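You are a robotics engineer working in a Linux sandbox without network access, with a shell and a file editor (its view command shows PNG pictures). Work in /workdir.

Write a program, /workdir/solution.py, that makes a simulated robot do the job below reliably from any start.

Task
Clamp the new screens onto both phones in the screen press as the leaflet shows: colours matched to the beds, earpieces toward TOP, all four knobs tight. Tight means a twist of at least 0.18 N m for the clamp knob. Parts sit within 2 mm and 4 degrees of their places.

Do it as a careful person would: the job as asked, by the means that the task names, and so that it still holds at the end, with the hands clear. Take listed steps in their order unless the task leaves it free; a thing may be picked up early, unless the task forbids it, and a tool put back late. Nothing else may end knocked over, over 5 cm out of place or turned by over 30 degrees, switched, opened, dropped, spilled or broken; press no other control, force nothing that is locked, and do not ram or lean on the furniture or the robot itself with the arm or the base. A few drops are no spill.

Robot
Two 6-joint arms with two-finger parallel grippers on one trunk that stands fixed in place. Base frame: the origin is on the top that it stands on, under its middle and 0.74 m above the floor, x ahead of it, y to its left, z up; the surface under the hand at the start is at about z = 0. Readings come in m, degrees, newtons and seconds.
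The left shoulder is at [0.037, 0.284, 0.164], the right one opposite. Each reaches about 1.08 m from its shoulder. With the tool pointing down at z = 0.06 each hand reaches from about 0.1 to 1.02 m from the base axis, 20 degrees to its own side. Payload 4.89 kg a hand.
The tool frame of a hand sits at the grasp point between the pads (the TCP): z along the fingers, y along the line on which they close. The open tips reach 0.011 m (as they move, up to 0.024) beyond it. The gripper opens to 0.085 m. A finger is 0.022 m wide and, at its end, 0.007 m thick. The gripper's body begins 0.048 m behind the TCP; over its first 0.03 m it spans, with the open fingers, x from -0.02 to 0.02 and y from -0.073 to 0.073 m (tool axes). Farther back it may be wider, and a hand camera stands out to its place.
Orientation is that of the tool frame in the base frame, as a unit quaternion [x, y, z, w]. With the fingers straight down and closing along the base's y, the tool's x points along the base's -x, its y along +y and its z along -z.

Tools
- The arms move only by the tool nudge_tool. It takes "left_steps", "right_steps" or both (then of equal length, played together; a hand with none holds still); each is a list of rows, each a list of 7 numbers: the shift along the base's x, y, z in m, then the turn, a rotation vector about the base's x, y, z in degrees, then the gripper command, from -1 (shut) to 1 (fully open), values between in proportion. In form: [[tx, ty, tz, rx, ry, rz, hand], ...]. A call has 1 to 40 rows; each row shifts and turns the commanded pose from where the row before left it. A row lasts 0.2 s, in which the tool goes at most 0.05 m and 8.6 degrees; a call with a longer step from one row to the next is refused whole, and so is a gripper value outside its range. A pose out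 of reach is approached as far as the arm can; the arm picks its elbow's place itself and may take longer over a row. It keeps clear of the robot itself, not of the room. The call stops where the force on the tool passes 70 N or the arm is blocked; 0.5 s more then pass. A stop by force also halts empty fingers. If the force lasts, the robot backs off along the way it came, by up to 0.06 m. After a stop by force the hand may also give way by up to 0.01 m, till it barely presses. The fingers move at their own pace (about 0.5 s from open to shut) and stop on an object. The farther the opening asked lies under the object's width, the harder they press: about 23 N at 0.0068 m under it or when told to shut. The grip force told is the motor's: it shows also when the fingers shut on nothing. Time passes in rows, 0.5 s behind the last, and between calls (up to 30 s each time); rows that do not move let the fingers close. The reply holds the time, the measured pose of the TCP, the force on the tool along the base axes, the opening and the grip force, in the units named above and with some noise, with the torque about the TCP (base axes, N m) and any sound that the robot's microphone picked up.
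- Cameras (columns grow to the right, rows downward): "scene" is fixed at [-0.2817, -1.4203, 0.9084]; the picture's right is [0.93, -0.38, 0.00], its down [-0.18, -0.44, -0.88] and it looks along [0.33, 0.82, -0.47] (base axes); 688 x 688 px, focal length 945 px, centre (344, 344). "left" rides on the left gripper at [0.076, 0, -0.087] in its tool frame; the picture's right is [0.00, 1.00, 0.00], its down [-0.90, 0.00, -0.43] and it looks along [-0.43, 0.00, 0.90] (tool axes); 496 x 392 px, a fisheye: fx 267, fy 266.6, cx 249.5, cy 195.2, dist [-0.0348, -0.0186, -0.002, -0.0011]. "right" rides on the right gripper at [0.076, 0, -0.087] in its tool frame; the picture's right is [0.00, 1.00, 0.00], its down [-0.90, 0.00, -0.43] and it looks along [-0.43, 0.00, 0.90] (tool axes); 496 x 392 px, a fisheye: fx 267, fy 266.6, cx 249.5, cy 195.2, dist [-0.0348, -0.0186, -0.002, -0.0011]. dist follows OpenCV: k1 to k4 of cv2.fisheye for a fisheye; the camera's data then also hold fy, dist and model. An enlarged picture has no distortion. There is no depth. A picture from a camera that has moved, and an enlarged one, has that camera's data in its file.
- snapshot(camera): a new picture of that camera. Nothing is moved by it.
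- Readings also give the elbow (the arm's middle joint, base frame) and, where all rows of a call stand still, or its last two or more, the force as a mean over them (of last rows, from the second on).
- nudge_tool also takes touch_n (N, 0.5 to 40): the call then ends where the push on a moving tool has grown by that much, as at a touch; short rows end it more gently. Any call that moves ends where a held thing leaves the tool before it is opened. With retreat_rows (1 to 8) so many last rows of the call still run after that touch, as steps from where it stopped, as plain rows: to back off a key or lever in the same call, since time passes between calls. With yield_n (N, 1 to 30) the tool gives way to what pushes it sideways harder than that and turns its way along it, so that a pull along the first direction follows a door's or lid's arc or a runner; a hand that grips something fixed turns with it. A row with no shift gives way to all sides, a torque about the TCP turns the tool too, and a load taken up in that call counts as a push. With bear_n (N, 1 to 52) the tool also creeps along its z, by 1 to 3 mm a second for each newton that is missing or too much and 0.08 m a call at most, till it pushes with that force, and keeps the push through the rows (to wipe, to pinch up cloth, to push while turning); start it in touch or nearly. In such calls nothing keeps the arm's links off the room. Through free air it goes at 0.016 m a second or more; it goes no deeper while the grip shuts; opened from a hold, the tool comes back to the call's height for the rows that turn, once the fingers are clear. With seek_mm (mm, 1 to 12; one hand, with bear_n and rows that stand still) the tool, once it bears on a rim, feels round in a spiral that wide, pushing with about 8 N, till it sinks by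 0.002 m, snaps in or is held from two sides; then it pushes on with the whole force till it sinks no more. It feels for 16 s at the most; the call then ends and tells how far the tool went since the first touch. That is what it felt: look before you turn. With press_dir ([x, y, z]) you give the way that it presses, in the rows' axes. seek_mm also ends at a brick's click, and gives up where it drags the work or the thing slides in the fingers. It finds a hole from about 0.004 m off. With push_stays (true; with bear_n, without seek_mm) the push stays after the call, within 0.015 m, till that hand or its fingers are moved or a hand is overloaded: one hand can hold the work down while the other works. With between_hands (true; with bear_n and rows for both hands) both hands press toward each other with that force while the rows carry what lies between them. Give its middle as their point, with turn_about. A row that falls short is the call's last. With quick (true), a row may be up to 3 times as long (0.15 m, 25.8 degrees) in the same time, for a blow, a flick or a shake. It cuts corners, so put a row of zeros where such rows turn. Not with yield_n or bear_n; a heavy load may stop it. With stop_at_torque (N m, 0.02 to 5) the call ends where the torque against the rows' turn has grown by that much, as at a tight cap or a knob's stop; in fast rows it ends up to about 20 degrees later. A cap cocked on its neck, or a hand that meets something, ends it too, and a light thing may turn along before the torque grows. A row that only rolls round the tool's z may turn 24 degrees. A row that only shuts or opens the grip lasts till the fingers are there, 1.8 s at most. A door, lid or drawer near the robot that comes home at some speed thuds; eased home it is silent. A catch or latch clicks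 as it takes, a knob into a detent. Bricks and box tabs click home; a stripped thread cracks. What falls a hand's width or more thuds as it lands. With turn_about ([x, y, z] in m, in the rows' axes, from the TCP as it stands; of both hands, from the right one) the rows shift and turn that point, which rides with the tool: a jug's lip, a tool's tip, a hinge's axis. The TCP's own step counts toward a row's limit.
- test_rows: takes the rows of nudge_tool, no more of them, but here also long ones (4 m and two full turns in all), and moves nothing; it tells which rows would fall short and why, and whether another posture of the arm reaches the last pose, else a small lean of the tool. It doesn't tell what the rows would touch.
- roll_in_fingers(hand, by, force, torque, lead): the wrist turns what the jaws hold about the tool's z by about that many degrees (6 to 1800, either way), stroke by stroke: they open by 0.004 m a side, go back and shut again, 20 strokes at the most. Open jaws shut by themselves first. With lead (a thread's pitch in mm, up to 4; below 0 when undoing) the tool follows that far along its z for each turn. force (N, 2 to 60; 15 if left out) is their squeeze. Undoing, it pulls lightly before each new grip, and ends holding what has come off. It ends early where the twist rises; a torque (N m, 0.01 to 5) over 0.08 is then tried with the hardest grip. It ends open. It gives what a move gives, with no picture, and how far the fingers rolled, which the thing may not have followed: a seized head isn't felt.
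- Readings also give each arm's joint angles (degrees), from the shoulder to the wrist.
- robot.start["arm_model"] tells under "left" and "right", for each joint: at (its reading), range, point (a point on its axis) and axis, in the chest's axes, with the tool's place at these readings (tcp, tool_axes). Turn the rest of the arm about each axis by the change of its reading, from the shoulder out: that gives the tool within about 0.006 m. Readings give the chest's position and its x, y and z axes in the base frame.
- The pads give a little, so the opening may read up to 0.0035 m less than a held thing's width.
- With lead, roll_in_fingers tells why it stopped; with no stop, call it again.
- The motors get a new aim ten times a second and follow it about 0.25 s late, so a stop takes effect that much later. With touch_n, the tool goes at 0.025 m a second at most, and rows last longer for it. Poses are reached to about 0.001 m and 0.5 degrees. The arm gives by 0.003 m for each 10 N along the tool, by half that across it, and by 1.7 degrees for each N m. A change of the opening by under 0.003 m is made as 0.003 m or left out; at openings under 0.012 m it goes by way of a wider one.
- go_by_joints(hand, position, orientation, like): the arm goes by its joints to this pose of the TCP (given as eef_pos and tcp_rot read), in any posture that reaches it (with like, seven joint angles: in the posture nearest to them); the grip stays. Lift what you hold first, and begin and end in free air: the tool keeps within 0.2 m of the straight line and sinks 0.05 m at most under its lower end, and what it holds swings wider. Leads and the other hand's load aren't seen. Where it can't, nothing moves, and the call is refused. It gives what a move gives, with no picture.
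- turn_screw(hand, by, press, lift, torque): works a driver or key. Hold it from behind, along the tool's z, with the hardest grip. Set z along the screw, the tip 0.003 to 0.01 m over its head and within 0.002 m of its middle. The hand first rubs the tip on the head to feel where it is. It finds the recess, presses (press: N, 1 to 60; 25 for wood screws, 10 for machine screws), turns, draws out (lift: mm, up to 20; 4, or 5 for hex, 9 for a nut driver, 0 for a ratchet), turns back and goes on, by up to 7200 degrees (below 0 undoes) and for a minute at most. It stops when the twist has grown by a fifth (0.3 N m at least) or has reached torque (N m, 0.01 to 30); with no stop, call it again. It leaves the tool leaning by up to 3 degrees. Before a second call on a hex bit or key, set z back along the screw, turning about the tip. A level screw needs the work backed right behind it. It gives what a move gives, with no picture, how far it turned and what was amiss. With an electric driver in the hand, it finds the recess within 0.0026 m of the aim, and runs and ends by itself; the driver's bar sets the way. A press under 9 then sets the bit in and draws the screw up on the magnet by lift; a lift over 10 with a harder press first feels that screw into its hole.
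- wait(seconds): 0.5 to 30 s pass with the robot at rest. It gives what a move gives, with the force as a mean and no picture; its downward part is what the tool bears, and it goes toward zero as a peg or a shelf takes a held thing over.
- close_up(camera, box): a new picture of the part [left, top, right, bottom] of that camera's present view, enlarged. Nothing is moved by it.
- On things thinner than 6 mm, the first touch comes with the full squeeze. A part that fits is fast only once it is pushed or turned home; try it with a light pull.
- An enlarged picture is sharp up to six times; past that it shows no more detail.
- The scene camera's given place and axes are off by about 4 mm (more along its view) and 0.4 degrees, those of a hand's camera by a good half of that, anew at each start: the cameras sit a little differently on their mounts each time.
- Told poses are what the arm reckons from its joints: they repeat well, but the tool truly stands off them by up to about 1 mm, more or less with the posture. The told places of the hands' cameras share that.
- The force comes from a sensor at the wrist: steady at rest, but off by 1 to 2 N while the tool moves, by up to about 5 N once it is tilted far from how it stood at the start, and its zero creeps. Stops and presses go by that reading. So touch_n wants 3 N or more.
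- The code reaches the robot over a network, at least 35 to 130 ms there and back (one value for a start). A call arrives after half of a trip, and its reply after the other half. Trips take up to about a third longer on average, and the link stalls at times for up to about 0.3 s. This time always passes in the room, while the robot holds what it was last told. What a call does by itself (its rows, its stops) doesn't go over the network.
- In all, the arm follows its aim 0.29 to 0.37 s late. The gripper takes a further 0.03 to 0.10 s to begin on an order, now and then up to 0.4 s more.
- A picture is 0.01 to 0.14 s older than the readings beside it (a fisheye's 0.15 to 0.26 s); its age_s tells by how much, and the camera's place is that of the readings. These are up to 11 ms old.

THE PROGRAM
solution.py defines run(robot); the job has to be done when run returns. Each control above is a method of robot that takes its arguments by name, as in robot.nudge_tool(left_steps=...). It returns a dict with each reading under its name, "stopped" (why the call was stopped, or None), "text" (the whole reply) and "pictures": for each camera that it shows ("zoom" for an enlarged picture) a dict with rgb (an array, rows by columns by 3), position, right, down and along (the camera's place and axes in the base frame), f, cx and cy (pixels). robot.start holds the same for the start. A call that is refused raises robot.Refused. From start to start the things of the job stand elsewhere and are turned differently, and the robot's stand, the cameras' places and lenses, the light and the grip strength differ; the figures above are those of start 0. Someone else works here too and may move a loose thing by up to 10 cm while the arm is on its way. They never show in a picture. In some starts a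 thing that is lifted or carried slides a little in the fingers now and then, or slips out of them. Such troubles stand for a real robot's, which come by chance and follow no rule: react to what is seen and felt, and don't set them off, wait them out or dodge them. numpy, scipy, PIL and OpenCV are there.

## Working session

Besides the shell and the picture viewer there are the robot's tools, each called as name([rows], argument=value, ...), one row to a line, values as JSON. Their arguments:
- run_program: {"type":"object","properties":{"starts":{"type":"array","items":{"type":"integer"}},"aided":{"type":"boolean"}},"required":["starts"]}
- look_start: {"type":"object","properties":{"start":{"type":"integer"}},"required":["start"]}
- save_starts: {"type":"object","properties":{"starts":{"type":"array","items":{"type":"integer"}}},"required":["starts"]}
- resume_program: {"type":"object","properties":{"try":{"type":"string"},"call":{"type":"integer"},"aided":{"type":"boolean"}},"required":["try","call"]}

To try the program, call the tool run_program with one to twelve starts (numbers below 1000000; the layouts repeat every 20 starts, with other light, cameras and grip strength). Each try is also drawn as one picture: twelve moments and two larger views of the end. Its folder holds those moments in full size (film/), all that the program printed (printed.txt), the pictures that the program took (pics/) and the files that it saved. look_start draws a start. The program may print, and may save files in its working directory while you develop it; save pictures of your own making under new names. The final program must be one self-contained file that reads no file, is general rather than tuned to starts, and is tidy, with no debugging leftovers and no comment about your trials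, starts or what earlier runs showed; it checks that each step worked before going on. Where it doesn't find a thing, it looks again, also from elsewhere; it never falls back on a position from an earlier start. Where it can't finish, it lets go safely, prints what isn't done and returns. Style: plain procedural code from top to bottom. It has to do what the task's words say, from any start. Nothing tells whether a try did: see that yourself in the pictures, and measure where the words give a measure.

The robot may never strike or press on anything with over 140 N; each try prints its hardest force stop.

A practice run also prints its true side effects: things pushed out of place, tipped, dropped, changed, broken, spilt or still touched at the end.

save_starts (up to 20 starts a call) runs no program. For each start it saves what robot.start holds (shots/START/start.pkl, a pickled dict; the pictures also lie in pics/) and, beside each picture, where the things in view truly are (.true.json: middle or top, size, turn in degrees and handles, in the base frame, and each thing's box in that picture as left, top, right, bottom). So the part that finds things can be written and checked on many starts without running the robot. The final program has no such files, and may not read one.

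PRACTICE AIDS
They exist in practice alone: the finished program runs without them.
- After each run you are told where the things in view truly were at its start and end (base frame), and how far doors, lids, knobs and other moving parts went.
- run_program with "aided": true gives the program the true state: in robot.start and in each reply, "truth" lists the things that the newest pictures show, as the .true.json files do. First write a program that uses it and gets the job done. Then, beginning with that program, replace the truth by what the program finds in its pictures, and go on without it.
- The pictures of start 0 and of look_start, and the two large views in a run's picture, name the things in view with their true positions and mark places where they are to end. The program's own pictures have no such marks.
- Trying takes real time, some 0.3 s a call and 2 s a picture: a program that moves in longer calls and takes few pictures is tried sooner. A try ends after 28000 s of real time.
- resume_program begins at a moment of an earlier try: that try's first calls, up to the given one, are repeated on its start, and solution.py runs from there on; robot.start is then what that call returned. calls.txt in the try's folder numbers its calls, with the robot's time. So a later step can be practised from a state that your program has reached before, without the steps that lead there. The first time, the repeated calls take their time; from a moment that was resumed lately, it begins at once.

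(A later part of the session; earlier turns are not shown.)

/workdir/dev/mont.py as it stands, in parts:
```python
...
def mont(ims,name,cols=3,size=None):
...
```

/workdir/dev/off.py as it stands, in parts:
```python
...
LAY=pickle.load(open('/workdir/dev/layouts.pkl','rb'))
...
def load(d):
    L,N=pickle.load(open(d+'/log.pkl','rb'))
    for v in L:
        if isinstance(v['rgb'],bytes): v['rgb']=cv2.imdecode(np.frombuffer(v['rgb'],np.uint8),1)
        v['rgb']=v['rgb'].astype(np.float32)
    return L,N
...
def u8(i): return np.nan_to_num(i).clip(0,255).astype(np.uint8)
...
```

```bash
cd /workdir; cat dev/src/50_survey.py dev/src/60_job.py
```

```text
# ---------------------------------------------------------------- looking round

def begin(robot):
    """Notes what the robot tells of itself and parks both arms."""
    note(robot.start)
    lens = robot.start["pictures"]
    NOW.update(lens=lens, mount={hand: inv(tool(hand)) @ camera_pose(lens[hand]) for hand in HANDS},
               base={hand: np.array(robot.start["arm_model"][hand]["point"][0][:2]) for hand in HANDS},
               aim={hand: tool(hand) for hand in HANDS}, opening=dict.fromkeys(HANDS, FULL_OPEN),
               correction=dict.fromkeys(HANDS, np.eye(4)), gains=dict.fromkeys(HANDS, np.ones(3, np.float32)),
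               beds={}, working=None, surveys=0, loose=[], placed=[], missed=[], failed=[],
               room=[block(frame(0.6, 0, 0.3), 1, 2, 0.3)])
    NOW["parked"] = {hand: arm_spheres(hand, stations(hand)[-1]) for hand in HANDS}
    for hand in HANDS:
        pass_through(robot, hand, [raised(tool(hand), 0.06), *stations(hand)])


def survey(robot):
    """Pictures of the whole table. Each survey looks from other places than the one before."""
    views, variant = [], (0, 1, -1)[NOW["surveys"] % 3]
    NOW["surveys"] += 1
    for hand in sorted(HANDS, key=lambda hand: hand != NOW["working"]):
        use(robot, hand)
        if rise(robot, hand):
            set_opening(robot, hand, FULL_OPEN)
        own = []
        for y, twists in ((0.05, (-135, -45, 45, 135)), (0.31, (135, 45, -45, -135))):
            spot = frame(0.35 + 0.02 * variant, SIDE[hand] * y + 0.04, 0.42)
            for twist in twists:
                above = spot @ frame(yaw=to_polar(hand, spot @ DOWN)[0] + twist + 20 * variant)
                if travel(robot, hand, above @ DOWN):
                    aim = above @ frame(0.095, 0, -0.42)
                    own.append(dict(look(robot, hand, corners(aim, 0.55, 0.55)), aim=frame(*aim[:3, 3])))
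        gains = white_balance(own)
        NOW["gains"][hand] = NOW["gains"][hand] * gains
        views += [balanced(view, gains) for view in own]
    return views


def list_loose(views):
    """Adds to the loose things that are known: of each sort the best attested, as many as are needed."""
    def near(thing, poses):
        return any(apart(thing["pose"], pose) < 0.03 for pose in poses)

    NOW["mat"] = find_mat(views)
    for thing in sorted(find_things(views), key=lambda thing: near(thing, NOW["missed"])):
        x, y = (inv(NOW["leaflet"]) @ thing["pose"])[:2, 3]
        printed = x > 0 and abs(y) < LEAFLET_WIDTH / 2
        known = [other["pose"] for other in like(thing, NOW["loose"] + NOW["placed"])]
        needed = 4 if thing["kind"] == "knob" else 1 if thing["colour"] else 2
        if len(known) < needed and not (near(thing, known) or printed or on_press(thing["pose"])):
            NOW["loose"].append(thing)


def look_near(robot, part, spot):
    """Looks for a part round a spot, from several sides, and notes it if it is found."""
    middle = frame(*spot[:2, 3], 0.02)
    for hand in (NOW["working"], OTHER[NOW["working"]]):
        use(robot, hand)
        views, swing = [], to_polar(hand, middle @ DOWN)[0]
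        for lean, twist in product((-10, -35, 35), (-135, -45, 45, 135, 90, 0, -90)):
            pose = middle @ frame(yaw=swing + twist, pitch=lean) @ frame(0.03, 0, 0.22) @ DOWN
            if len(views) < 4 and travel(robot, hand, pose):
                set_opening(robot, hand, FULL_OPEN)
                views.append(look(robot, hand, corners(middle, 0.3, 0.3)))
        if len(views) > 1:
            NOW["loose"] += filter(None, [find_near(views, part, spot)])
            return


def fixtures(back, left):
    """The fixed obstacles: table, walls, leaflet, the robot's mast and the press with its pins and studs."""
    press, sheet = NOW["press"], NOW["leaflet"] @ frame(pitch=-LEAFLET_SLOPE) @ frame(LEAFLET_LENGTH / 2)
    blocks = [block(frame(z=-0.003), 3, 3, 0.1), block(frame(back + 0.1, 0, 2), 0.2, 3, 2),
              block(frame(0, left + 0.1, 2), 3, 0.2, 2), block(sheet, LEAFLET_LENGTH, LEAFLET_WIDTH, 0.2, 0.008),
              block(frame(z=0.06), 0, 0, 0.06, 0.055), block(raised(press, PRESS_SIZE[2]), *PRESS_SIZE)]
    posts = [(x, y, PIN_TOP) for x, y in PINS] + [(STUD_X, 0, STUD_TOP)]
    spots = {(a * x, b * y + side * BED_Y, top) for x, y, top in posts for a, b, side in product((-1, 1), repeat=3)}
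    return blocks + [block(press @ frame(x, y, top - 0.003), 0, 0, top, 0.003) for x, y, top in spots]


def calibrate(robot, hand, rough):
    """Looks at the empty beds from many sides. That tells where they are for this arm, and how its camera sits."""
    use(robot, hand)
    swing = to_polar(hand, rough @ DOWN)[0]
    middle = frame(*rough[:3, 3], swing)
    spots = [frame(z=0.24), frame(z=0.12, yaw=-150), frame(z=0.12, yaw=-75), frame(z=0.12, yaw=75), frame(z=0.12, yaw=150),
             frame(0, 0.06, 0.14), frame(0, -0.06, 0.14), frame(0.06, 0, 0.14), frame(0.05, 0, 0.13, pitch=25)]
    views = [look(robot, hand, corners(rough, 0.135, 0.16)) for spot in spots if travel(robot, hand, middle @ spot @ DOWN)]
    if len(views) < 5:
        return False

    def model(values):
        return (rough @ small([*values[6:9], 0, 0, values[9]]),
                [dict(view, pose=view["pose"] @ small(values[:6])) for view in views])

    slack = np.array([2, 2, 2, 0.3, 0.3, 0.3, 20, 20, 1, 10])
    values, hits, misses = adjust(model, dict(kind="beds", colour=None), slack, (0.006, 0.003, 0.0015, 0.001))
    if hits < 4 * misses:
        return False
    beds, views = model(values)
    NOW["correction"][hand] = small(values[:6])
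    NOW["beds"][hand], NOW["white_side"] = read_beds(views[0], beds)
    return True


def get_bearings(robot):
    """Finds the press, the room and the parts."""
    views = []
    for _ in range(3):
        views += survey(robot)
        beds, (back, left, NOW["leaflet"]) = find_beds(views), find_room(*find_mat(views))
        if beds is None or NOW["leaflet"] is None:
            continue
        NOW["press"] = raised(beds, -BED_Z)
        NOW["room"] = fixtures(back, left)
        list_loose(views)
        if all(hand in NOW["beds"] or calibrate(robot, hand, beds) for hand in (NOW["working"], OTHER[NOW["working"]])):
            NOW["press"] = raised(NOW["beds"][NOW["working"]], -BED_Z)
            NOW["room"] = fixtures(back, left)
            return
    raise RuntimeError("the press and its leaflet were not found")



# ---------------------------------------------------------------- choosing a hold

def upper_face(thing):
    """Where to grip a thing as it lies: a frame on top of it, and how far below that the finger tips go."""
    kind, pose = thing["kind"], thing["pose"]
    if kind == "knob":
        top = raised(frame(*apply(pose, (0, 0, -DRUM_HEIGHT / 2)), bearing(pose[:, 2])), DRUM_HEIGHT / 2)
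        return top, min(GRIP_DEPTH[kind], top[2, 3] - bottom(kind, pose) - 0.001)
    if kind == "bar" and tilt(pose) > 45:
        return pose @ BAR_FLANK, GRIP_DEPTH[kind] / 2
    return pose, min(GRIP_DEPTH[kind], max(pose[2, 3] - 0.0005, SIZE[kind][2] - 0.0005))


def holds(thing):
    """The ways to hold a thing, each with a cost: the tool's pose in the thing's frame. The tool may lean
    about the line on which the fingers close, to reach what lies close to an arm's foot or has fallen over."""
    kind, (top, depth) = thing["kind"], upper_face(thing)
    turns = range(0, 360, 30) if kind == "knob" and abs(tilt(thing["pose"]) - 90) > 80 else (0, 180)
    offsets = {"knob": (0,), "bar": (0, 20, -20, 45, -45, 70, -70, 90, -90)}.get(kind, (0, 12, -12, 24, -24, 42, -42))
    corner = 0.004 if kind == "knob" else 0.008
    for turn, lean, offset in product(turns, (0, 15, -15, 30, -30, 45, -45), offsets):
        tip = frame(offset / 1000 - corner * np.sign(lean), 0, 0.011 * abs(np.sin(np.radians(lean))) - depth, pitch=lean)
        hold = inv(thing["pose"]) @ top @ frame(yaw=turn) @ tip @ frame(z=finger_reach(SIZE[kind][1])) @ DOWN
        yield np.hypot(lean, tilt(hold @ DOWN)) / 14 + (lean < 0) + abs(offset) / 8, hold


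def alike(kind, pose):
    """The poses in which a thing lies just as it does in this one."""
    turns = {"body": (0,), "screen": (0,), "knob": range(0, 360, 30)}.get(kind, (0, 180))
    return [pose @ frame(yaw=turn) for turn in turns]


def spare_places(thing, posture):
    """Poses on the bare mat, in easy reach and near a thing, where it can be set down for a new grip."""
    kind, near = thing["kind"], thing["pose"]
    mat, (origin, step, _) = NOW["mat"]
    footprint = rectangle(SIZE[kind][0] + 0.02, SIZE[kind][1] + 0.04, 0, spacing=0.008)[:, 0]
    footprint = np.vstack([footprint, footprint / 2, footprint / 5])
    heading, blocks, places = bearing(near[:, 2 if kind == "knob" else 0]), obstacles(but=thing), []
    for turn in (0, -45, 45, -90, 90, -135, 135, 180):
        spots = [frame(x, y, 0.012, heading + turn) for x in np.arange(0.15, 0.55, 0.025) for y in np.arange(-0.4, 0.55, 0.025)]
        bare = []
        for spot in sorted(spots, key=lambda spot: apart(spot, near)):
            points = apply(spot, footprint)
            columns, rows, _ = np.rint((points - origin) / step).astype(int).T
            if (mat[rows, columns].all() and all(apart(spot, frame(*base)) > 0.22 for base in NOW["base"].values())
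                    and keeps_off(np.c_[points, np.zeros(len(points))], blocks, 0.012)):
                bare.append(dict(pose=lying(kind, spot @ posture)))
        places += [(apart(spot["pose"], near) + abs(turn) / 1000, spot["pose"]) for spot in distinct(bare, 0.07)[:3]]
    return [place for _, place in sorted(places, key=lambda place: place[0])]


def hovering(kind, place):
    """A thing's pose above its place, clear of the studs if that is on the press."""
    return lying(kind, place, STUD_TOP + 0.015 if on_press(place) else LIFT)


def lifted(thing, hold):
    """The tool's pose once it has lifted a thing: back the way it came, or straight up from between the pins."""
    return (raised if on_press(thing["pose"]) else backed)(thing["pose"] @ hold, LIFT)


def open_fingers(kind, hold):
    return hand_spheres(span(kind, inv(hold)) + PLAY)


def plan_fetch(hand, thing, hold):
    """The free path on which the open fingers come down round a thing, and a little farther; or None."""
    gripped = thing["pose"] @ hold
    path = line(backed(gripped, LOOK_BACK + 0.02), backed(gripped, 0.02)) + line(backed(gripped, 0.02), gripped, 0.005)
    free = is_free(hand, path[::-1], open_fingers(thing["kind"], hold), obstacles(but=thing), 0)
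    return path + [backed(gripped, -0.004)] if free else None


def can_seat(hand, kind, hold, place, blocks, margin):
    """Whether the shut fingers can come down to a place, and the open ones leave it."""
    seated = place @ hold
    return (is_free(hand, line(backed(seated, LIFT), seated, 0.007)[::-1], open_fingers(kind, hold), blocks, margin)
            and is_free(hand, line(hovering(kind, place) @ hold, seated, 0.007),
                        hand_spheres(span(kind, inv(hold))), blocks, margin - 0.001))


def plan_carry(hand, thing, hold, place):
    """A free path on which a gripped thing gets to a place; or None."""
    kind, blocks = thing["kind"], obstacles(but=thing)
    if not can_seat(hand, kind, hold, place, blocks, 0):
        return None
    above = hovering(kind, place) @ hold
    carry = next(routes(hand, lifted(thing, hold), above, load_spheres(kind, inv(hold)), blocks), None)
    return carry and carry + line(above, raised(place @ hold, -0.003))


def choose_hold(robot, thing, places):
    """The easiest hand, hold and place that the robot can do, with that hand ready; or None.
    places gives for each hand the poses that would do."""
    options = []
    for hand, (cost, hold) in product(HANDS, holds(thing)):
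        gripped = thing["pose"] @ hold
        out, _, twist = to_polar(hand, gripped)[1:4]
        cost += 3 * sum(other == hand and close(pose, gripped, 0.008, 10) for other, pose in NOW["failed"])
        options.append((cost + 0.5 * (hand != NOW["working"]) + (out > 0.8) + abs(twist) / 300, hand, hold))
    for _, hand, hold in sorted(options, key=lambda option: option[0]):
        fetch = plan_fetch(hand, thing, hold)
        for place in places[hand] if fetch else []:
            carry = tilt(place @ hold @ DOWN) < MOST_LEAN and plan_carry(hand, thing, hold, place)
            if not carry:
                continue
            use(robot, hand)
            set_opening(robot, hand, span(thing["kind"], inv(hold)) + PLAY)
            approach = next(routes(hand, NOW["aim"][hand], fetch[0], open_fingers(thing["kind"], hold), obstacles()), None)
            if not (approach and in_reach(robot, hand, approach, fetch)):
                break
            if in_reach(robot, hand, approach, fetch, carry):
                return hand, hold, place
    return None


def plan_shift(robot, thing, goal):
    """A hand, hold and place for a thing: its goal, else the mat for a new grip. A bar that lies on its
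    side is set down aslant, to fall flat; a knob that lies upside down is first put on its side."""
    kind = thing["kind"]
    goals = {hand: sorted(alike(kind, NOW["beds"][hand] @ goal), key=lambda place: gap(thing["pose"], place)[1])
             for hand in HANDS}
    choice = choose_hold(robot, thing, goals)
    for posture in [frame()] + {"bar": [frame(roll=42)], "knob": [frame(pitch=90)]}.get(kind, []):
        choice = choice or choose_hold(robot, thing, dict.fromkeys(HANDS, spare_places(thing, posture)))
    return choice


# ---------------------------------------------------------------- picking up and putting down

def holding(hand):
    return NOW["opening"][hand] == 0 and abs(NOW[hand + "_grip_width"] - NOW["span"]) < 0.004


def let_go(robot, hand):
    """Opens the fingers and draws them back."""
    set_opening(robot, hand, NOW["span"] + PLAY)
    slide(robot, hand, backed(NOW["aim"][hand], LIFT), 0.01)


def look_at(robot, hand, kind, pose):
    length, width, thickness = SIZE[kind]
    return look(robot, hand, corners(pose, length + 0.04, width + 0.04, thickness))


def sight(robot, hand, thing, gripped):
    """A thing that should lie about here, seen from two places behind the tool's pose; or None."""
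    views = []
    for spots in ([frame(-0.03, side * 0.045, -0.11) for side in (1, -1)], [frame(z=-LOOK_BACK)]):
        if any(travel(robot, hand, gripped @ spot) for spot in spots):
            views.append(look_at(robot, hand, thing["kind"], thing["pose"]))
    return examine(views, thing) if views else None


def measure_grip(robot, hand, thing):
    """A held thing's pose in the tool's frame, where it may have slid, tipped or turned; None if it isn't seen."""
    view, before = look_at(robot, hand, thing["kind"], tool(hand) @ NOW["grip"]), DOWN @ NOW["grip"]
    pads = frame(z=0.004 - finger_reach(NOW["span"]))
    turns, tips = (0, -3, 3, -6, 6) if thing["kind"] == "bar" else (0,), sorted(range(-40, 41, 4), key=abs)
    guesses = [pads @ frame(z=-sunk, yaw=turn, pitch=tip) @ inv(pads) @ before
               for sunk, turn, tip in product((0, 0.003, 0.006, 0.01, -0.003), turns, tips)]
    view = dict(view, pose=DOWN @ inv(tool(hand)) @ view["pose"])
    pose = measure([view], thing, guesses, (5, 1, 2, 1, 3, 2), 0.75 if thing["kind"] == "knob" else 0.85)
    return None if pose is None else DOWN @ pose


def grip(robot, hand, gripped):
    """Comes down along the open fingers, feeling for anything in their way, and shuts them. Tells whether they hold."""
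    if settle(robot, hand, backed(gripped, 0.022)):
        arrived = slide(robot, hand, backed(NOW["aim"][hand], -0.022), 0.004, touch_n=5)
        if close(tool(hand), gripped, 0.0035, 3):
            if not arrived:
                slide(robot, hand, backed(NOW["aim"][hand], 0.0015))
            set_opening(robot, hand, 0)
    if not holding(hand):
        let_go(robot, hand)
    return holding(hand)


def pick(robot, hand, thing, hold):
    """Grips a thing and lifts it. Tells whether the fingers got hold of it."""
    gripped, fetch = thing["pose"] @ hold, plan_fetch(hand, thing, hold)
    NOW["span"] = span(thing["kind"], inv(hold))
    if not (fetch and travel(robot, hand, fetch[0]) and in_reach(robot, hand, fetch) and grip(robot, hand, gripped)):
        return False
    NOW["grip"] = inv(tool(hand)) @ thing["pose"]
    slide(robot, hand, lifted(thing, hold), 0.008)
    return True


def lower(robot, hand, kind, place):
    """Lowers a held thing till it touches. Tells whether it got down to its place."""
    seated = place @ inv(NOW["grip"])
    allowed = 0.012 if not on_press(place) else 0.003 if kind in SLABS else 0.004
    if not settle(robot, hand, raised(seated, 0.028)):
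        return False
    slide(robot, hand, raised(NOW["aim"][hand], -0.031), 0.002, touch_n=4)
    if kind == "knob" and on_press(place) and holding(hand) and tool(hand)[2, 3] - seated[2, 3] > allowed:
        move(robot, hand, [NOW["aim"][hand]] * 6, bear_n=8, seek_mm=4, press_dir=[0, 0, -1])
    return holding(hand) and tool(hand)[2, 3] - seated[2, 3] < allowed


def put(robot, hand, thing, place):
    """Carries a held thing to a place and lets go of it once it is seated there. Tells whether it did."""
    kind, above = thing["kind"], hovering(thing["kind"], place)
    for x, y in [(0, 0)] * 3 + [(0.7, 0), (-0.7, 0), (0, 0.7), (0, -0.7)] * on_press(place):
        if not (holding(hand) and travel(robot, hand, above @ inv(NOW["grip"]), load_spheres(kind, NOW["grip"]))):
            return False
        before, seen = NOW["grip"], measure_grip(robot, hand, thing)
        NOW["grip"] = before if seen is None else seen
        if not (close(before, NOW["grip"], 0.004, 4) and holding(hand)):
            continue
        if not can_seat(hand, kind, inv(NOW["grip"]), place, obstacles(), -0.002):
            return False
        if lower(robot, hand, kind, place @ small([x, y, 0, 0, 0, 0])):
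            let_go(robot, hand)
            return True
        slide(robot, hand, above @ inv(NOW["grip"]), 0.008)
        if seen is None:
            break
    return False


def set_aside(robot, hand, thing):
    """Puts a held thing that won't go to its place down on the mat, level or else as it hangs.
    Gives the place where it should now be."""
    held = dict(thing, pose=tool(hand) @ NOW["grip"])
    for posture in (frame(), frame(0, 0, 0, 0, *angles(held["pose"])[1:])):
        for place in spare_places(held, posture):
            if not holding(hand):
                return tool(hand) @ NOW["grip"]
            if tilt(place @ inv(NOW["grip"]) @ DOWN) < MOST_LEAN and put(robot, hand, thing, place):
                return place
    raise RuntimeError(f"there is no room to put down a {thing['kind']}")


def lies_at(thing, place):
    """Whether a thing lies in its place, well within what is allowed."""
    pose = thing["pose"]
    return (apart(pose, place) < 0.0015 and abs(pose[2, 3] - place[2, 3]) < max(0.0025, SIZE[thing["kind"]][2] / 2)
            and min(gap(pose, turned)[1] for turned in alike(thing["kind"], place)) < 2.5)


def forget(thing):
    NOW["loose"] = [other for other in NOW["loose"] if other is not thing]


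def shift(robot, thing, goal):
    """One attempt to take a loose thing to its goal, a pose in the frame of the beds.
    Gives the thing as it was last seen, or None, and the spot where it should be."""
    choice = plan_shift(robot, thing, goal)
    if not choice:
        return None, thing["pose"]
    hand, hold, place = choice
    seen = sight(robot, hand, thing, thing["pose"] @ hold)
    forget(thing)
    if not (seen and close(seen["pose"], thing["pose"], 0.04, 20)):
        return seen, thing["pose"]
    if not pick(robot, hand, seen, hold):
        NOW["failed"].append((hand, seen["pose"] @ hold))
        return seen, seen["pose"]
    if not put(robot, hand, seen, place):
        NOW["failed"].append((hand, seen["pose"] @ hold))
        return None, set_aside(robot, hand, seen) if holding(hand) else tool(hand) @ NOW["grip"]
    if thing["kind"] == "knob" and on_press(place):
        return run_down(robot, goal) and dict(thing, pose=NOW["beds"][NOW["working"]] @ goal), place
    return sight(robot, hand, dict(thing, pose=place), tool(hand) @ frame(z=LIFT)), place


def bring(robot, part):
    """Takes a part to its goal. What isn't where it should be is looked for round there, then all over the table."""
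    for _ in range(16):
        place = NOW["beds"][NOW["working"]] @ part["goal"]
        thing = min(like(part, NOW["loose"]), key=lambda thing: apart(thing["pose"], place), default=None)
        if thing is None:
            list_loose(survey(robot))
            if not like(part, NOW["loose"]):
                look_near(robot, part, place)
        elif lies_at(thing, place):
            forget(thing)
            NOW["placed"].append(dict(part, pose=place))
            return
        else:
            seen, spot = shift(robot, thing, part["goal"])
            forget(thing)
            if seen:
                NOW["loose"].append(seen)
            else:
                NOW["missed"].append(spot)
                look_near(robot, part, spot)
    raise RuntimeError(f"a {part['kind']} could not be brought to its place")


# ---------------------------------------------------------------- the knobs

def grip_knob(robot, goal):
    """Grips the knob on a stud from straight above. Gives the hand that holds it, or None."""
    NOW["span"] = SIZE["knob"][1]
    for hand in (NOW["working"], OTHER[NOW["working"]]):
        use(robot, hand)
        stud = frame(*(NOW["beds"][hand] @ goal)[:2, 3], KNOB_GRIP_Z + finger_reach(NOW["span"]))
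        gripped = stud @ frame(yaw=to_polar(hand, stud @ DOWN)[0] + 80) @ DOWN
        if travel(robot, hand, raised(gripped, 0.04)):
            set_opening(robot, hand, NOW["span"] + PLAY)
            if grip(robot, hand, gripped):
                return hand
    return None


def roll(robot, hand, angle, squeeze, torque):
    """Turns the gripped knob down its thread. Tells whether its twist rose to the torque first."""
    reply = note(robot.roll_in_fingers(hand=hand, by=angle, force=squeeze, torque=torque, lead=PITCH))
    NOW["aim"][hand], NOW["opening"][hand] = tool(hand), NOW[hand + "_grip_width"]
    return "twist" in (reply["stopped"] or "")


def run_down(robot, goal):
    """Screws a knob down to just above the bar, so that the bar stays level. Tells whether the knob is there."""
    hand = grip_knob(robot, goal)
    if hand:
        for _ in range(2):
            if roll(robot, hand, 900, 15, 0.08):
                break
        let_go(robot, hand)
    return bool(hand)


def tighten(robot, knobs):
    """Goes round the knobs, up to half a turn each, till each has stood the full twist in three rounds."""
    firm = [0] * len(knobs)
    for _, (number, knob) in product(range(20), enumerate(knobs)):
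        if firm[number] < 3:
            hand = grip_knob(robot, knob["goal"])
            if hand:
                firm[number] += roll(robot, hand, 180, 60, TORQUE)
                let_go(robot, hand)
    if min(firm) < 3:
        raise RuntimeError("a knob does not get tight")


# ---------------------------------------------------------------- the job

def list_parts():
    """The parts in the leaflet's order, each with its goal in the frame of the beds."""
    parts, top = [], 0.0
    for kind, (_, _, thickness) in SIZE.items():
        top += thickness + (THREAD if kind == "knob" else 0)
        for side, x in product((1, -1), (-STUD_X, STUD_X) if kind == "knob" else (0,)):
            colour = ("white" if side == NOW["white_side"] else "black") if kind in ("body", "screen") else None
            parts.append(dict(kind=kind, colour=colour, goal=frame(x, side * BED_Y, top)))
    return parts


def give_up(robot):
    """Sets down what the working hand holds, right where it is, and lifts the hand."""
    hand = NOW["working"]
    if hand and holding(hand):
        slide(robot, hand, raised(NOW["aim"][hand], 0.02 - tool(hand)[2, 3]), 0.004, touch_n=4)
        let_go(robot, hand)
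    if hand:
        rise(robot, hand)


def run(robot):
    try:
        begin(robot)
        get_bearings(robot)
        parts = list_parts()
        for part in parts:
            bring(robot, part)
        tighten(robot, parts[-4:])
        rise(robot, NOW["working"])
        print("Both screens are clamped and all four knobs are tight.")
    except (RuntimeError, robot.Refused) as reason:
        missing = [kind for kind in SIZE if sum(part["kind"] == kind for part in NOW["placed"]) < (4 if kind == "knob" else 2)]
        print(f"Not done: {reason}. The knobs are not tight. Still to be put in place: {', '.join(missing) or 'nothing'}.")
        give_up(robot)
```

```bash
cd /workdir; ls runs | tail -20; cat dev/dbg.py; cat dev/drop.py; cat dev/s.sh dev/v.sh; cat dev/off.py; cat dev/t8.py
```

```text
024_start0
024_start1
024_start123
024_start126
024_start132
024_start2
024_start3
024_start4
024_start5
024_start6
024_start7
024_start8
025_start140
025_start143
025_start150
025_start153
025_start159
026_start160
026_start162
026_start164


# ---- development hooks
import pickle as _pickle, time as _time, traceback as _tb
_LOG = []; _F = open('dbg.txt', 'w'); _T0 = _time.process_time()
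def _show(p):
    if p is None: return None
    return '[' + ' '.join(f'{v:.1f}' for v in [*(p[:3, 3] * 1000), *angles(p)]) + ']'
def _say(*a):
    print(f"{NOW.get('_clock', 0):6.1f} #{NOW.get('_calls', 0)}", *a, file=_F, flush=True)
def _wrap(name, after):
    f = globals()[name]
    def g(*a, **k):
        r = f(*a, **k); after(r, *a, **k); return r
    globals()[name] = g
class _Robot:
    def __init__(s, r): s.r = r; s.start = r.start; s.Refused = r.Refused
    def __getattr__(s, n):
        def g(**k):
            r = getattr(s.r, n)(**k)
            NOW['_calls'] = NOW.get('_calls', 0) + 1
            if 'clock' in r: NOW['_clock'] = r['clock']
            if 'truth' in r: NOW['_truth'] = r['truth']
            if n == 'test_rows':
                NOW['_tests'] = NOW.get('_tests', 0) + 1
                if 'every row is in reach' not in r['text']: _say('   test:', r['text'][:170].replace('\n', ' | '))
            elif n in ('nudge_tool', 'roll_in_fingers', 'wait'):
                extra = [''.join(l + '\n' for l in r['text'].split('chest axes')[-1].split('\n')[1:] if not l.startswith('head pan'))]
                o = {a: b for a, b in k.items() if 'steps' not in a}
                if (extra and extra[0].strip()) or o:
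                    h = 'left' if 'left_steps' in k or k.get('hand') == 'left' else 'right'
                    _say('   ', n, o, r[h + '_eef_pos'], r[h + '_grip_width'], r[h + '_ft_force'], (extra or [''])[0].replace('\n', ' | ').replace("the force on the tool changed by as much as was asked; the commanded pose now lies on the row's line, as far along as the tool got", 'touch')[:300])
            return r
        return g
def _looked(v, robot, hand, points):
    _LOG.append(dict(v, rgb=cv2.imencode('.jpg', v['rgb'].astype(np.uint8), [1, 95])[1].tobytes(), hand=hand, tool=tool(hand), points=points, tag=[f.name for f in _tb.extract_stack()[:-2] if f.name not in ('look_at', '<listcomp>')][-1], truth=NOW.get('_truth')))
_wrap('look', _looked)
_wrap('adjust', lambda r, *a: NOW.setdefault('_shares', []).append((int(r[1] - r[2]), round(float(r[1] / (r[1] + r[2])), 2))))
def _sh():
    s = NOW.pop('_shares', [])
    return s and (s[0], max(s))
_wrap('sight', lambda r, robot, hand, thing, g: _say(f' sight v{len(_LOG)-1}', r and (_show(r['pose']), 'rel', _show(inv(thing['pose']) @ r['pose'])), _sh()))
_wrap('measure_grip', lambda r, *a: _say(f' grip v{len(_LOG)-1}', 'UNSEEN' if r is None else _show(inv(NOW['grip']) @ r), _sh()))
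_wrap('plan_shift', lambda r, robot, thing, *a: _say('CHOOSE', thing['kind'], thing['colour'], _show(thing['pose']), r and (r[0], _show(r[1] @ DOWN), _show(r[2])), 'cpu', round(_time.process_time() - _T0)))
_wrap('travel', lambda r, robot, hand, goal, *a: r or _say(' travel failed', hand, _show(goal @ DOWN), 'at', _show(tool(hand) @ DOWN)))
_wrap('settle', lambda r, robot, hand, goal: r or _say(' settle failed', _show(inv(goal) @ tool(hand))))
_wrap('pick', lambda r, robot, hand, *a: _say(' pick', r, NOW[hand + '_grip_width']))
_wrap('lower', lambda r, robot, hand, kind, place: _say(' lower', r, ((tool(hand) @ NOW['grip'] - place)[:3, 3] * 1000).round(1), round(gap(tool(hand) @ NOW['grip'], place)[1], 2)))
_wrap('put', lambda r, robot, hand, *a: r or _say(' PUT FAILED', holding(hand), _show(tool(hand) @ NOW['grip'])))
_wrap('bring', lambda r, *a: _say('DONE'))
_wrap('find_near', lambda r, views, part, spot: _say(f'NEAR v{len(_LOG)-1}', len(views), part['kind'], _show(spot), '->', r and _show(r['pose']), len(NOW.get('_shares', [])), _sh()))
_wrap('list_loose', lambda r, *a: _say(f'LOOSE v{len(_LOG)-1}', ' '.join(f"{t['kind']}({t['pose'][0,3]:.3f},{t['pose'][1,3]:.3f},v{t.get('votes', 0):.1f})" for t in NOW['loose'])))
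_wrap('find_room', lambda r, *a: _say('ROOM', round(r[0], 3), round(r[1], 3), _show(r[2])))
_wrap('calibrate', lambda r, robot, hand, rough: _say(f'CALIB v{len(_LOG)-1}', hand, r, _show(NOW['beds'].get(hand)), _show(NOW['correction'][hand]), NOW.get('white_side'), _sh()))
import copy as _copy
_STATES = {}
_br = bring
def bring(robot, part):
    _STATES[NOW.get('_calls', 0)] = _copy.deepcopy({k: v for k, v in NOW.items() if k not in ('lens', 'mat', '_truth')})
    _br(robot, part)
_run = run
def run(robot):
    try:
        _run(_Robot(robot))
    finally:
        _say('END tests', NOW.get('_tests'), 'cpu', round(_time.process_time() - _T0))
        _pickle.dump((_LOG, dict(NOW, _states=_STATES)), open('log.pkl', 'wb'))

_DROP = dict(body=.2, screen=.3, pad=.2, plate=.2, bar=.4, knob=.45)
_RNG = []
_put0, _move0 = put, move
def put(robot, hand, thing, place):
    if not _RNG: _RNG.append(np.random.default_rng(int(1e4 * robot.start['pictures']['scene']['f']) % 100000))
    NOW['_drop'] = _RNG[0].random() < _DROP[thing['kind']] and on_press(place)
    r = _put0(robot, hand, thing, place); NOW['_drop'] = False
    return r
def move(robot, hand, path, **o):
    if NOW.get('_drop') and len(path) > 3 and not o:
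        NOW['_drop'] = False
        k = int(_RNG[0].random() ** 1.5 * (len(path) - 2))
        path = path[:k + 3][-40:] if k < 37 else path[:40]
        rows = rows_for(hand, path)
        for r in rows[-3:]: r[6] = 2 * (NOW['span'] + 0.008) / FULL_OPEN - 1
        note(robot.nudge_tool(**{hand + '_steps': rows}))
        NOW['aim'][hand] = tool(hand)
        _move0(robot, hand, [tool(hand)] * 2)
        _say(' DROPPED', k, _show(tool(hand) @ NOW['grip']))
        return False
    return _move0(robot, hand, path, **o)
#!/bin/bash
# one line per attempt; only those that are not plain successes unless $2 is set
dev/v.sh $1 0 4000 400 | grep -v "roll_in\|test:\|tests$\|DONE\|ROOM\|CALIB" | awk '{$1="";print}' | sed -e 's/ cpu.*//' -e "s/('\[[^]]*\]', 'rel', /(/" -e 's/ ((\([0-9-]*\), \([0-9.]*\)), (\([0-9-]*\), \([0-9.]*\)))/ s\2,\4/' -e 's/LOOSE \(v[0-9]*\).*/SURVEY \1/' | awk '/CHOOSE/{printf "\n%s %s %s %s |", $1,$3,$4,$11; next} /pick True/{next} {$1=""; printf "%s", $0}' | sed -e 's/sight v/S/g; s/grip v/G/g; s/lower/L/g; s/True //g' -e 's/travel failed [a-z]* \[[^]]*\] at \[[^]]*\]/tf/g' -e 's/nudge_tool {} \[[^]]*\] [0-9.]* \[[^]]*\] stopped in row [0-9]* ([a-z]* hand): the held thing left the tool; the commanded pose is now the measured one |/LEFT-TOOL/g' -e "s/[(']//g; s/)//g; s/ None / /" > /tmp/s.txt
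if [ -n "$2" ]; then cut -c1-${3:-420} /tmp/s.txt; else awk '/False|FAILED|UNSEEN|NEAR|S[0-9]* None|S[0-9]* s|failed|LEFT|G[0-9]* .*G[0-9]* |s0\.[0-6][0-9]*,0\.[0-6]|stopped/' /tmp/s.txt | cut -c1-${3:-420}; fi
echo; echo "attempts $(grep -c '^#' /tmp/s.txt); rolls: $(grep roll_in $1/dbg.txt | grep -v "900" | sed -e 's/.*fingers rolled: \([0-9]*\)\.[0-9]* | strokes: \([0-9]*\) | *\(stop\)*.*/\1\3/' | tr '\n' ' ')"
#!/bin/bash
# usage: v.sh rundir [from-call] [n] [width]
grep -v "nudge_tool {'touch_n" $1/dbg.txt | grep -v "nudge_tool {} .*head pan, tilt: \[[-0-9., ]*\]$" | awk -v f=${2:-0} '{c=substr($2,2)+0; if (c>=f) { if ($3=="test:") {n++; if (n<=1) print} else { if (n>1) print "      ... " n " tests"; n=0; print}}}' | cut -c1-${4:-200} | head -${3:-80}
import pickle,sys,glob,time,numpy as np,cv2
sys.path.insert(0,'/workdir/dev'); from mont import mont
np.set_printoptions(precision=3,suppress=True,linewidth=200)
for f in sorted(glob.glob('/workdir/dev/src/*.py')): exec(compile(open(f).read(),f,'exec'))
LAY=pickle.load(open('/workdir/dev/layouts.pkl','rb'))
NAMES={'white phone body':('body','white'),'black phone body':('body','black'),'white phone screen':('screen','white'),'black phone screen':('screen','black'),'rubber pad':('pad',None),'pressure plate':('plate',None),'clamp bar':('bar',None),'clamp knob':('knob',None)}
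def truth(k):
    return [dict(kind=NAMES[t['name']][0],colour=NAMES[t['name']][1],pose=frame(*t['centre'][:2],t['foot_top_z'][1],t['yaw']+90)) for t in LAY[k%20] if t['name'] in NAMES]
def load(d):
    L,N=pickle.load(open(d+'/log.pkl','rb'))
    for v in L:
        if isinstance(v['rgb'],bytes): v['rgb']=cv2.imdecode(np.frombuffer(v['rgb'],np.uint8),1)
        v['rgb']=v['rgb'].astype(np.float32)
    return L,N
def show(p): return (p[:3,3]*1000).round(2).tolist()+angles(p).round(2).tolist()
def u8(i): return np.nan_to_num(i).clip(0,255).astype(np.uint8)
def draw(im,v,pose,edges,c=(255,0,255)):
    for p in project(v,apply(pose,edges[:,0])):
        if abs(p).max()<2000: cv2.circle(im,(int(round(p[0])),int(round(p[1]))),1,c,-1)
    return im

def load_b(d):
    L,N=load(d)
    g={h:white_balance([v for v in L if v['hand']==h and v['tag'] in('survey','_run','run')][:8] or L) for h in HANDS}
    return [balanced(v,g[v['hand']]) for v in L],N
from off import *
from multiprocessing import Pool
R=pickle.load(open('dev/rooms.pkl','rb'))
def use(robot,hand): NOW['working']=hand; NOW['aim'][hand]=stations(hand)[0]
import off; off.use=use; off.in_reach=lambda *a: True; off.set_opening=lambda *a: None
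def one(k):
    b,back,left,lf=R[k]
    NOW.update(base={'left':np.array([.06,.42]),'right':np.array([.06,-.42])},aim={},working='left',placed=[],white_side=1,beds={h:b for h in HANDS},failed=[],press=raised(b,-BED_Z),leaflet=lf)
    NOW['parked']={h:arm_spheres(h,stations(h)[-1]) for h in HANDS}
    use(None,'left'); NOW['room']=fixtures(back,left); NOW['loose']=truth(k); s='';t0=time.time()
    for part in list_parts():
        kind,colour,goal=part['kind'],part['colour'],part['goal']
        if not like(part,NOW['loose']): continue
        th=min([t for t in NOW['loose'] if (t['kind'],t['colour'])==(kind,colour)],key=lambda t:apart(t['pose'],b@goal))
        if kind=='knob': th['pose']=frame(*th['pose'][:3,3])
        c=choose_hold(None,th,{h:alike(kind,b@goal) for h in HANDS})
        if c is None: s+=f" {kind}:NONE{th['pose'][:2,3]}"
        else:
            a=angles(c[1]@DOWN); s+=' '+c[0][0]+('' if abs(a[1])<1 and (kind=='knob' or abs(c[1][0,3])<0.005) else f"({kind} {a[1]:.0f} {c[1][0,3]*1000:.0f})")
        NOW['loose']=[t for t in NOW['loose'] if t is not th]; NOW['placed'].append(dict(th,pose=b@goal))
    return f'{k} {s} {time.time()-t0:.0f}s'
with Pool(2) as p:
    for r in p.imap(one,list(map(int,sys.argv[1:])) or range(20)): print(r,flush=True)
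```

```bash
cd /workdir; d=$(ls -d runs/026*160*); ls $d; dev/v.sh $d 440 90 200
```

```text
calls.txt
dbg.txt
film
film.png
log.pkl
pics
printed.txt
solution.py
 697.1 #444  pick True 0.0568
 701.0 #447  DROPPED 3 [419.8 -59.0 60.3 0.2 0.3 -0.0]
 701.0 #447  travel failed left [367.2 89.8 95.0 0.2 -0.0 -0.2] at [419.7 -58.0 72.3 0.3 0.2 -0.2]
 701.0 #447  PUT FAILED False [419.8 -59.0 60.3 0.2 0.3 -0.0]
 723.2 #460 NEAR v81 4 plate [419.8 -59.0 60.3 0.2 0.3 -0.0] -> [426.2 -96.6 13.4 0.7 0.1 -7.9] 7 ((464, 1.0), (464, 1.0))
 732.0 #463 CHOOSE plate None [426.2 -96.6 13.4 0.7 0.1 -7.9] ('left', '[-0.0 0.0 12.0 0.0 0.0 -0.0]', '[367.3 88.8 36.6 -0.0 0.0 0.0]') cpu 38
 739.3 #469  sight v83 ('[426.5 -96.7 13.1 0.7 0.1 -8.8]', 'rel', '[0.3 -0.1 -0.3 -0.0 -0.0 -0.8]') ((232, 1.0), (232, 1.0))
 753.1 #479  pick False 0.0692
 753.1 #481 CHOOSE plate None [426.5 -96.7 13.1 0.7 0.1 -8.8] ('left', '[-0.0 -0.0 12.0 180.0 0.0 0.0]', '[367.3 88.8 36.6 -0.0 0.0 0.0]') cpu 39
 762.8 #487  sight v85 ('[426.0 -96.7 13.3 0.6 -0.0 -8.3]', 'rel', '[-0.5 0.0 0.2 -0.0 -0.1 0.5]') ((232, 1.0), (232, 1.0))
 776.8 #497  pick False 0.0692
 790.3 #503 CHOOSE plate None [426.0 -96.7 13.3 0.6 -0.0 -8.3] ('right', '[-0.0 0.0 12.0 -0.0 0.0 -0.0]', '[368.0 88.8 37.5 -0.1 0.0 0.0]') cpu 40
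 797.4 #509  sight v87 ('[427.1 -96.7 14.0 0.6 -0.2 -9.0]', 'rel', '[1.0 -0.2 0.7 -0.0 -0.2 -0.7]') ((232, 1.0), (232, 1.0))
 811.6 #519  pick False 0.0697
 811.6 #521 CHOOSE plate None [427.1 -96.7 14.0 0.6 -0.2 -9.0] ('right', '[0.0 -0.0 12.0 180.0 0.0 0.0]', '[368.0 88.8 37.5 -0.1 0.0 0.0]') cpu 41
 821.3 #527  sight v89 ('[427.0 -96.9 14.3 0.6 -0.1 -8.3]', 'rel', '[-0.0 -0.2 0.3 -0.0 0.2 0.7]') ((232, 1.0), (232, 1.0))
 831.5 #534  pick False 0.0697
 831.5 #536 CHOOSE plate None [427.0 -96.9 14.3 0.6 -0.1 -8.3] ('right', '[12.0 0.0 12.0 -0.0 0.0 0.0]', '[368.0 88.8 37.5 -0.1 0.0 0.0]') cpu 42
 841.1 #542  sight v91 ('[427.2 -96.6 14.1 0.6 -0.1 -9.0]', 'rel', '[0.1 0.3 -0.2 0.0 -0.0 -0.7]') ((232, 1.0), (232, 1.0))
 855.1 #552  pick False 0.0697
 855.1 #554 CHOOSE plate None [427.2 -96.6 14.1 0.6 -0.1 -9.0] ('right', '[-12.0 -0.0 12.0 -0.0 0.0 0.0]', '[368.0 88.8 37.5 -0.1 0.0 0.0]') cpu 43
 860.8 #560  sight v93 ('[427.1 -96.8 14.5 0.5 0.1 -8.5]', 'rel', '[-0.1 -0.2 0.4 -0.0 0.3 0.5]') ((232, 1.0), (232, 1.0))
 874.8 #570  pick False 0.0697
 874.8 #572 CHOOSE plate None [427.1 -96.8 14.5 0.5 0.1 -8.5] ('right', '[-3.0 -0.0 14.2 0.0 15.0 0.0]', '[368.0 88.8 37.5 -0.1 0.0 0.0]') cpu 44
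 881.6 #578  sight v95 ('[426.9 -96.7 14.2 0.6 -0.1 -8.7]', 'rel', '[-0.1 0.1 -0.3 0.0 -0.2 -0.2]') ((232, 1.0), (232, 1.0))
 890.4 #584  pick False 0.0697
 890.4 #586 CHOOSE plate None [426.9 -96.7 14.2 0.6 -0.1 -8.7] ('right', '[-12.0 0.0 12.0 180.0 0.0 0.0]', '[368.0 88.8 37.5 -0.1 0.0 0.0]') cpu 45
 900.4 #592  sight v97 ('[426.9 -96.8 14.4 0.6 -0.2 -8.1]', 'rel', '[-0.0 -0.0 0.1 -0.0 -0.1 0.6]') ((232, 1.0), (232, 1.0))
 910.7 #599  pick False 0.0697
 910.7 #601 CHOOSE plate None [426.9 -96.8 14.4 0.6 -0.2 -8.1] ('right', '[12.0 -0.0 12.0 180.0 0.0 0.0]', '[368.0 88.8 37.5 -0.1 0.0 0.0]') cpu 46
 916.3 #607  sight v99 ('[427.1 -96.9 14.2 0.6 -0.1 -8.2]', 'rel', '[0.2 -0.1 -0.2 -0.0 0.1 -0.2]') ((232, 1.0), (232, 1.0))
 930.3 #617  pick False 0.0697
 930.3 #619 CHOOSE plate None [427.1 -96.9 14.2 0.6 -0.1 -8.2] ('right', '[3.0 -0.0 14.2 180.0 15.0 0.0]', '[368.0 88.8 37.5 -0.1 0.0 0.0]') cpu 46
 937.0 #625  sight v101 ('[427.2 -97.0 13.9 0.6 0.1 -7.8]', 'rel', '[0.2 0.0 -0.3 0.0 0.1 0.4]') ((232, 1.0), (232, 1.0))
 951.1 #635  pick False 0.0697
 964.8 #641 CHOOSE plate None [427.2 -97.0 13.9 0.6 0.1 -7.8] ('left', '[-3.0 0.0 14.2 -0.0 15.0 0.0]', '[367.3 88.8 36.6 -0.0 0.0 0.0]') cpu 47
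 972.7 #647  sight v103 ('[426.6 -96.8 13.2 0.7 0.0 -8.6]', 'rel', '[-0.6 0.3 -0.7 0.1 -0.0 -0.7]') ((232, 1.0), (232, 1.0))
 986.7 #657  pick False 0.0692
 986.7 #659 CHOOSE plate None [426.6 -96.8 13.2 0.7 0.0 -8.6] ('left', '[12.0 0.0 12.0 0.0 0.0 0.0]', '[367.3 88.8 36.6 -0.0 0.0 0.0]') cpu 48
 992.8 #665  sight v105 ('[426.4 -96.9 13.4 0.6 0.3 -8.4]', 'rel', '[-0.2 -0.1 0.3 -0.0 0.2 0.2]') ((232, 1.0), (232, 1.0))
1007.0 #675  pick False 0.0692
1007.0 #677 CHOOSE plate None [426.4 -96.9 13.4 0.6 0.3 -8.4] ('left', '[-12.0 -0.0 12.0 0.0 0.0 0.0]', '[367.3 88.8 36.6 -0.0 0.0 0.0]') cpu 49
1012.6 #683  sight v107 ('[426.6 -96.8 13.0 0.6 0.1 -8.9]', 'rel', '[0.2 0.1 -0.4 0.0 -0.1 -0.5]') ((232, 1.0), (232, 1.0))
1025.4 #692  pick False 0.0692
1025.4 #694 CHOOSE plate None [426.6 -96.8 13.0 0.6 0.1 -8.9] ('left', '[3.0 -0.0 14.2 180.0 15.0 0.0]', '[367.3 88.8 36.6 -0.0 0.0 0.0]') cpu 50
1035.1 #700  sight v109 ('[426.2 -96.8 12.7 0.6 -0.1 -8.0]', 'rel', '[-0.4 0.0 -0.3 -0.0 -0.2 0.9]') ((232, 1.0), (232, 1.0))
1046.4 #708  pick False 0.0692
1046.4 #710 CHOOSE plate None [426.2 -96.8 12.7 0.6 -0.1 -8.0] ('left', '[-12.0 0.0 12.0 180.0 0.0 0.0]', '[367.3 88.8 36.6 -0.0 0.0 0.0]') cpu 51
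1052.4 #716  sight v111 ('[426.2 -96.8 13.2 0.6 -0.1 -8.0]', 'rel', '[-0.1 -0.0 0.5 0.0 0.0 -0.0]') ((232, 1.0), (232, 1.0))
1066.6 #726  pick False 0.0692
1072.6 #728 END tests 214 cpu 52
```

```bash
cd /workdir; d=runs/026_start160; awk '{c=substr($2,2)+0; if (c>=469 && c<=600) print}' $d/dbg.txt | grep -v "sight\|CHOOSE" | cut -c1-220 | head -30; sed -n 470,482p $d/calls.txt | cut -c1-200
cat > dev/t20.py <<'E'
from off import *
L,N=load('runs/026_start160')
mont([u8(L[i]['rgb']) for i in (78,79,82,83,86,87)],'m',3,(500,400))
E
cat dev/mont.py; python3 dev/t20.py
```

```text
 751.2 #478     nudge_tool {'touch_n': 5} [0.4261, -0.094, 0.0328] 0.0692 [0.0, 0.2, 1.6] stopped in row 6 (left hand): touch | 
 753.1 #479  pick False 0.0692
 774.9 #496     nudge_tool {'touch_n': 5} [0.4255, -0.0937, 0.0325] 0.0692 [-0.4, 0.3, 1.4] stopped in row 6 (left hand): touch | 
 776.8 #497  pick False 0.0692
 809.8 #518     nudge_tool {'touch_n': 5} [0.4266, -0.0927, 0.0336] 0.0699 [-0.1, 0.8, 3.8] stopped in row 7 (right hand): touch | 
 811.6 #519  pick False 0.0697
 829.5 #533     nudge_tool {'touch_n': 5} [0.4264, -0.0947, 0.0331] 0.0697 [0.2, 0.1, 1.2] stopped in row 6 (right hand): touch | 
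 831.5 #534  pick False 0.0697
 853.2 #551     nudge_tool {'touch_n': 5} [0.4395, -0.0927, 0.0336] 0.0699 [0.1, 0.7, 1.9] stopped in row 6 (right hand): touch | 
 855.1 #552  pick False 0.0697
 872.9 #569     nudge_tool {'touch_n': 5} [0.4151, -0.0936, 0.0334] 0.0697 [0.4, 0.1, 1.4] stopped in row 6 (right hand): touch | 
 874.8 #570  pick False 0.0697
 888.5 #583     nudge_tool {'touch_n': 5} [0.4262, -0.0943, 0.036] 0.0697 [-0.1, 0.8, 0.5] stopped in row 6 (right hand): touch | 
 890.4 #584  pick False 0.0697
 908.8 #598     nudge_tool {'touch_n': 5} [0.4146, -0.094, 0.0332] 0.0697 [0.0, 0.2, 2.5] stopped in row 6 (right hand): touch | 
 910.7 #599  pick False 0.0697
470 740.0 s test_rows
471 741.9 s nudge_tool
472 742.0 s test_rows
473 744.3 s nudge_tool
474 745.6 s nudge_tool
475 746.9 s nudge_tool
476 748.2 s nudge_tool
477 749.4 s nudge_tool
478 751.2 s nudge_tool
479 753.1 s nudge_tool
480 753.4 s test_rows
481 753.5 s test_rows
482 753.6 s test_rows
import cv2,numpy as np
def mont(ims,name,cols=3,size=None):
    if size: ims=[cv2.resize(i,(size,int(size*i.shape[0]/i.shape[1])),interpolation=cv2.INTER_AREA) for i in ims]
    ims=[cv2.cvtColor(i,cv2.COLOR_GRAY2RGB) if i.ndim==2 else i for i in ims]
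    H=max(i.shape[0] for i in ims); W=max(i.shape[1] for i in ims)
    rows=(len(ims)+cols-1)//cols
    o=np.zeros((rows*H,cols*W,3),np.uint8)
    for k,i in enumerate(ims): o[k//cols*H:k//cols*H+i.shape[0],k%cols*W:k%cols*W+i.shape[1]]=i
    cv2.imwrite('/workdir/pics/'+name+'.png',o[...,::-1])Traceback (most recent call last):
  File "/workdir/dev/t20.py", line 3, in <module>
    mont([u8(L[i]['rgb']) for i in (78,79,82,83,86,87)],'m',3,(500,400))
    ~~~~^^^^^^^^^^^^^^^^^^^^^^^^^^^^^^^^^^^^^^^^^^^^^^^^^^^^^^^^^^^^^^^^
  File "/workdir/dev/mont.py", line 3, in mont
    if size: ims=[cv2.resize(i,(size,int(size*i.shape[0]/i.shape[1])),interpolation=cv2.INTER_AREA) for i in ims]
                                         ~~~~~~~~~~~~~~~^~~~~~~~~~~
TypeError: unsupported operand type(s) for /: 'tuple' and 'int'
```

```bash
cd /workdir; sed -i 's/(500,400)/500/' dev/t20.py; python3 dev/t20.py; cat > dev/t30.py <<'E'
from off import *
for t in LAY[0]: print({k:(np.round(v,4).tolist() if not isinstance(v,str) and v is not None and not isinstance(v,dict) else v) for k,v in t.items()})
E
python3 dev/t30.py | cut -c1-250
```

```text
{'name': 'white phone body', 'centre': [0.212, 0.332, 0.015], 'size': [0.057, 0.124, 0.008], 'yaw': -94.0, 'tilt': 0, 'foot_top_z': [0.011, 0.019], 'box': [467, 1, 482, 21]}
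{'name': 'white phone screen', 'centre': [0.219, 0.42, 0.012], 'size': [0.057, 0.124, 0.003], 'yaw': -94.0, 'tilt': 0, 'foot_top_z': [0.011, 0.014]}
{'name': 'rubber pad', 'centre': [0.368, 0.321, 0.013], 'size': [0.057, 0.124, 0.004], 'yaw': -94.0, 'tilt': 0, 'foot_top_z': [0.011, 0.015], 'box': [454, 8, 511, 91]}
{'name': 'pressure plate', 'centre': [0.374, 0.409, 0.014], 'size': [0.057, 0.124, 0.006], 'yaw': -94.0, 'tilt': 0, 'foot_top_z': [0.011, 0.017], 'box': [479, 33, 513, 95]}
{'name': 'clamp bar', 'centre': [0.396, 0.247, 0.005], 'size': [0.016, 0.19, 0.01], 'yaw': 91.0, 'tilt': 0, 'foot_top_z': [0.0, 0.01], 'box': [428, -8, 501, 106]}
{'name': 'black phone body', 'centre': [0.272, -0.048, 0.015], 'size': [0.057, 0.124, 0.008], 'yaw': -89.0, 'tilt': 0, 'foot_top_z': [0.011, 0.019], 'box': [314, -76, 392, -12]}
{'name': 'black phone screen', 'centre': [0.273, -0.136, 0.012], 'size': [0.057, 0.124, 0.003], 'yaw': -89.0, 'tilt': 0, 'foot_top_z': [0.011, 0.014], 'box': [275, -79, 333, -28]}
{'name': 'rubber pad', 'centre': [0.428, -0.047, 0.013], 'size': [0.057, 0.124, 0.004], 'yaw': -89.0, 'tilt': 0, 'foot_top_z': [0.011, 0.015], 'box': [327, -16, 391, 63]}
{'name': 'pressure plate', 'centre': [0.429, -0.135, 0.014], 'size': [0.057, 0.124, 0.006], 'yaw': -89.0, 'tilt': 0, 'foot_top_z': [0.011, 0.017], 'box': [280, -22, 335, 53]}
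{'name': 'clamp bar', 'centre': [0.385, -0.395, 0.005], 'size': [0.016, 0.19, 0.01], 'yaw': -95.0, 'tilt': 0, 'foot_top_z': [0.0, 0.01], 'box': [110, -46, 170, 58]}
{'name': 'clamp knob', 'centre': [0.276, 0.567, 0.01], 'size': [0.028, 0.028, 0.02], 'yaw': 129.0, 'tilt': 0, 'foot_top_z': [0.0, 0.021]}
{'name': 'clamp knob', 'centre': [0.431, 0.551, 0.01], 'size': [0.028, 0.028, 0.02], 'yaw': 156.0, 'tilt': 0, 'foot_top_z': [0.0, 0.021]}
{'name': 'clamp knob', 'centre': [0.422, -0.258, 0.01], 'size': [0.028, 0.028, 0.02], 'yaw': -114.0, 'tilt': 0, 'foot_top_z': [0.0, 0.021], 'box': [213, -1, 232, 16]}
{'name': 'clamp knob', 'centre': [0.358, -0.316, 0.01], 'size': [0.028, 0.028, 0.02], 'yaw': -109.0, 'tilt': 0, 'foot_top_z': [0.0, 0.021], 'box': [174, -31, 198, -12]}
{'name': 'press leaflet', 'centre': [0.63, 0.08, 0.133], 'size': [0.42, 0.193, 0.265], 'yaw': -91.0, 'tilt': 0, 'foot_top_z': [0.0, 0.265], 'box': [295, 73, 525, 280]}
{'name': 'ribbed screen rest', 'centre': [0.293, 0.371, 0.006], 'size': [0.176, 0.296, 0.011], 'yaw': -94.0, 'tilt': 0, 'foot_top_z': [0.0, 0.011], 'box': [418, -37, 515, 100]}
```

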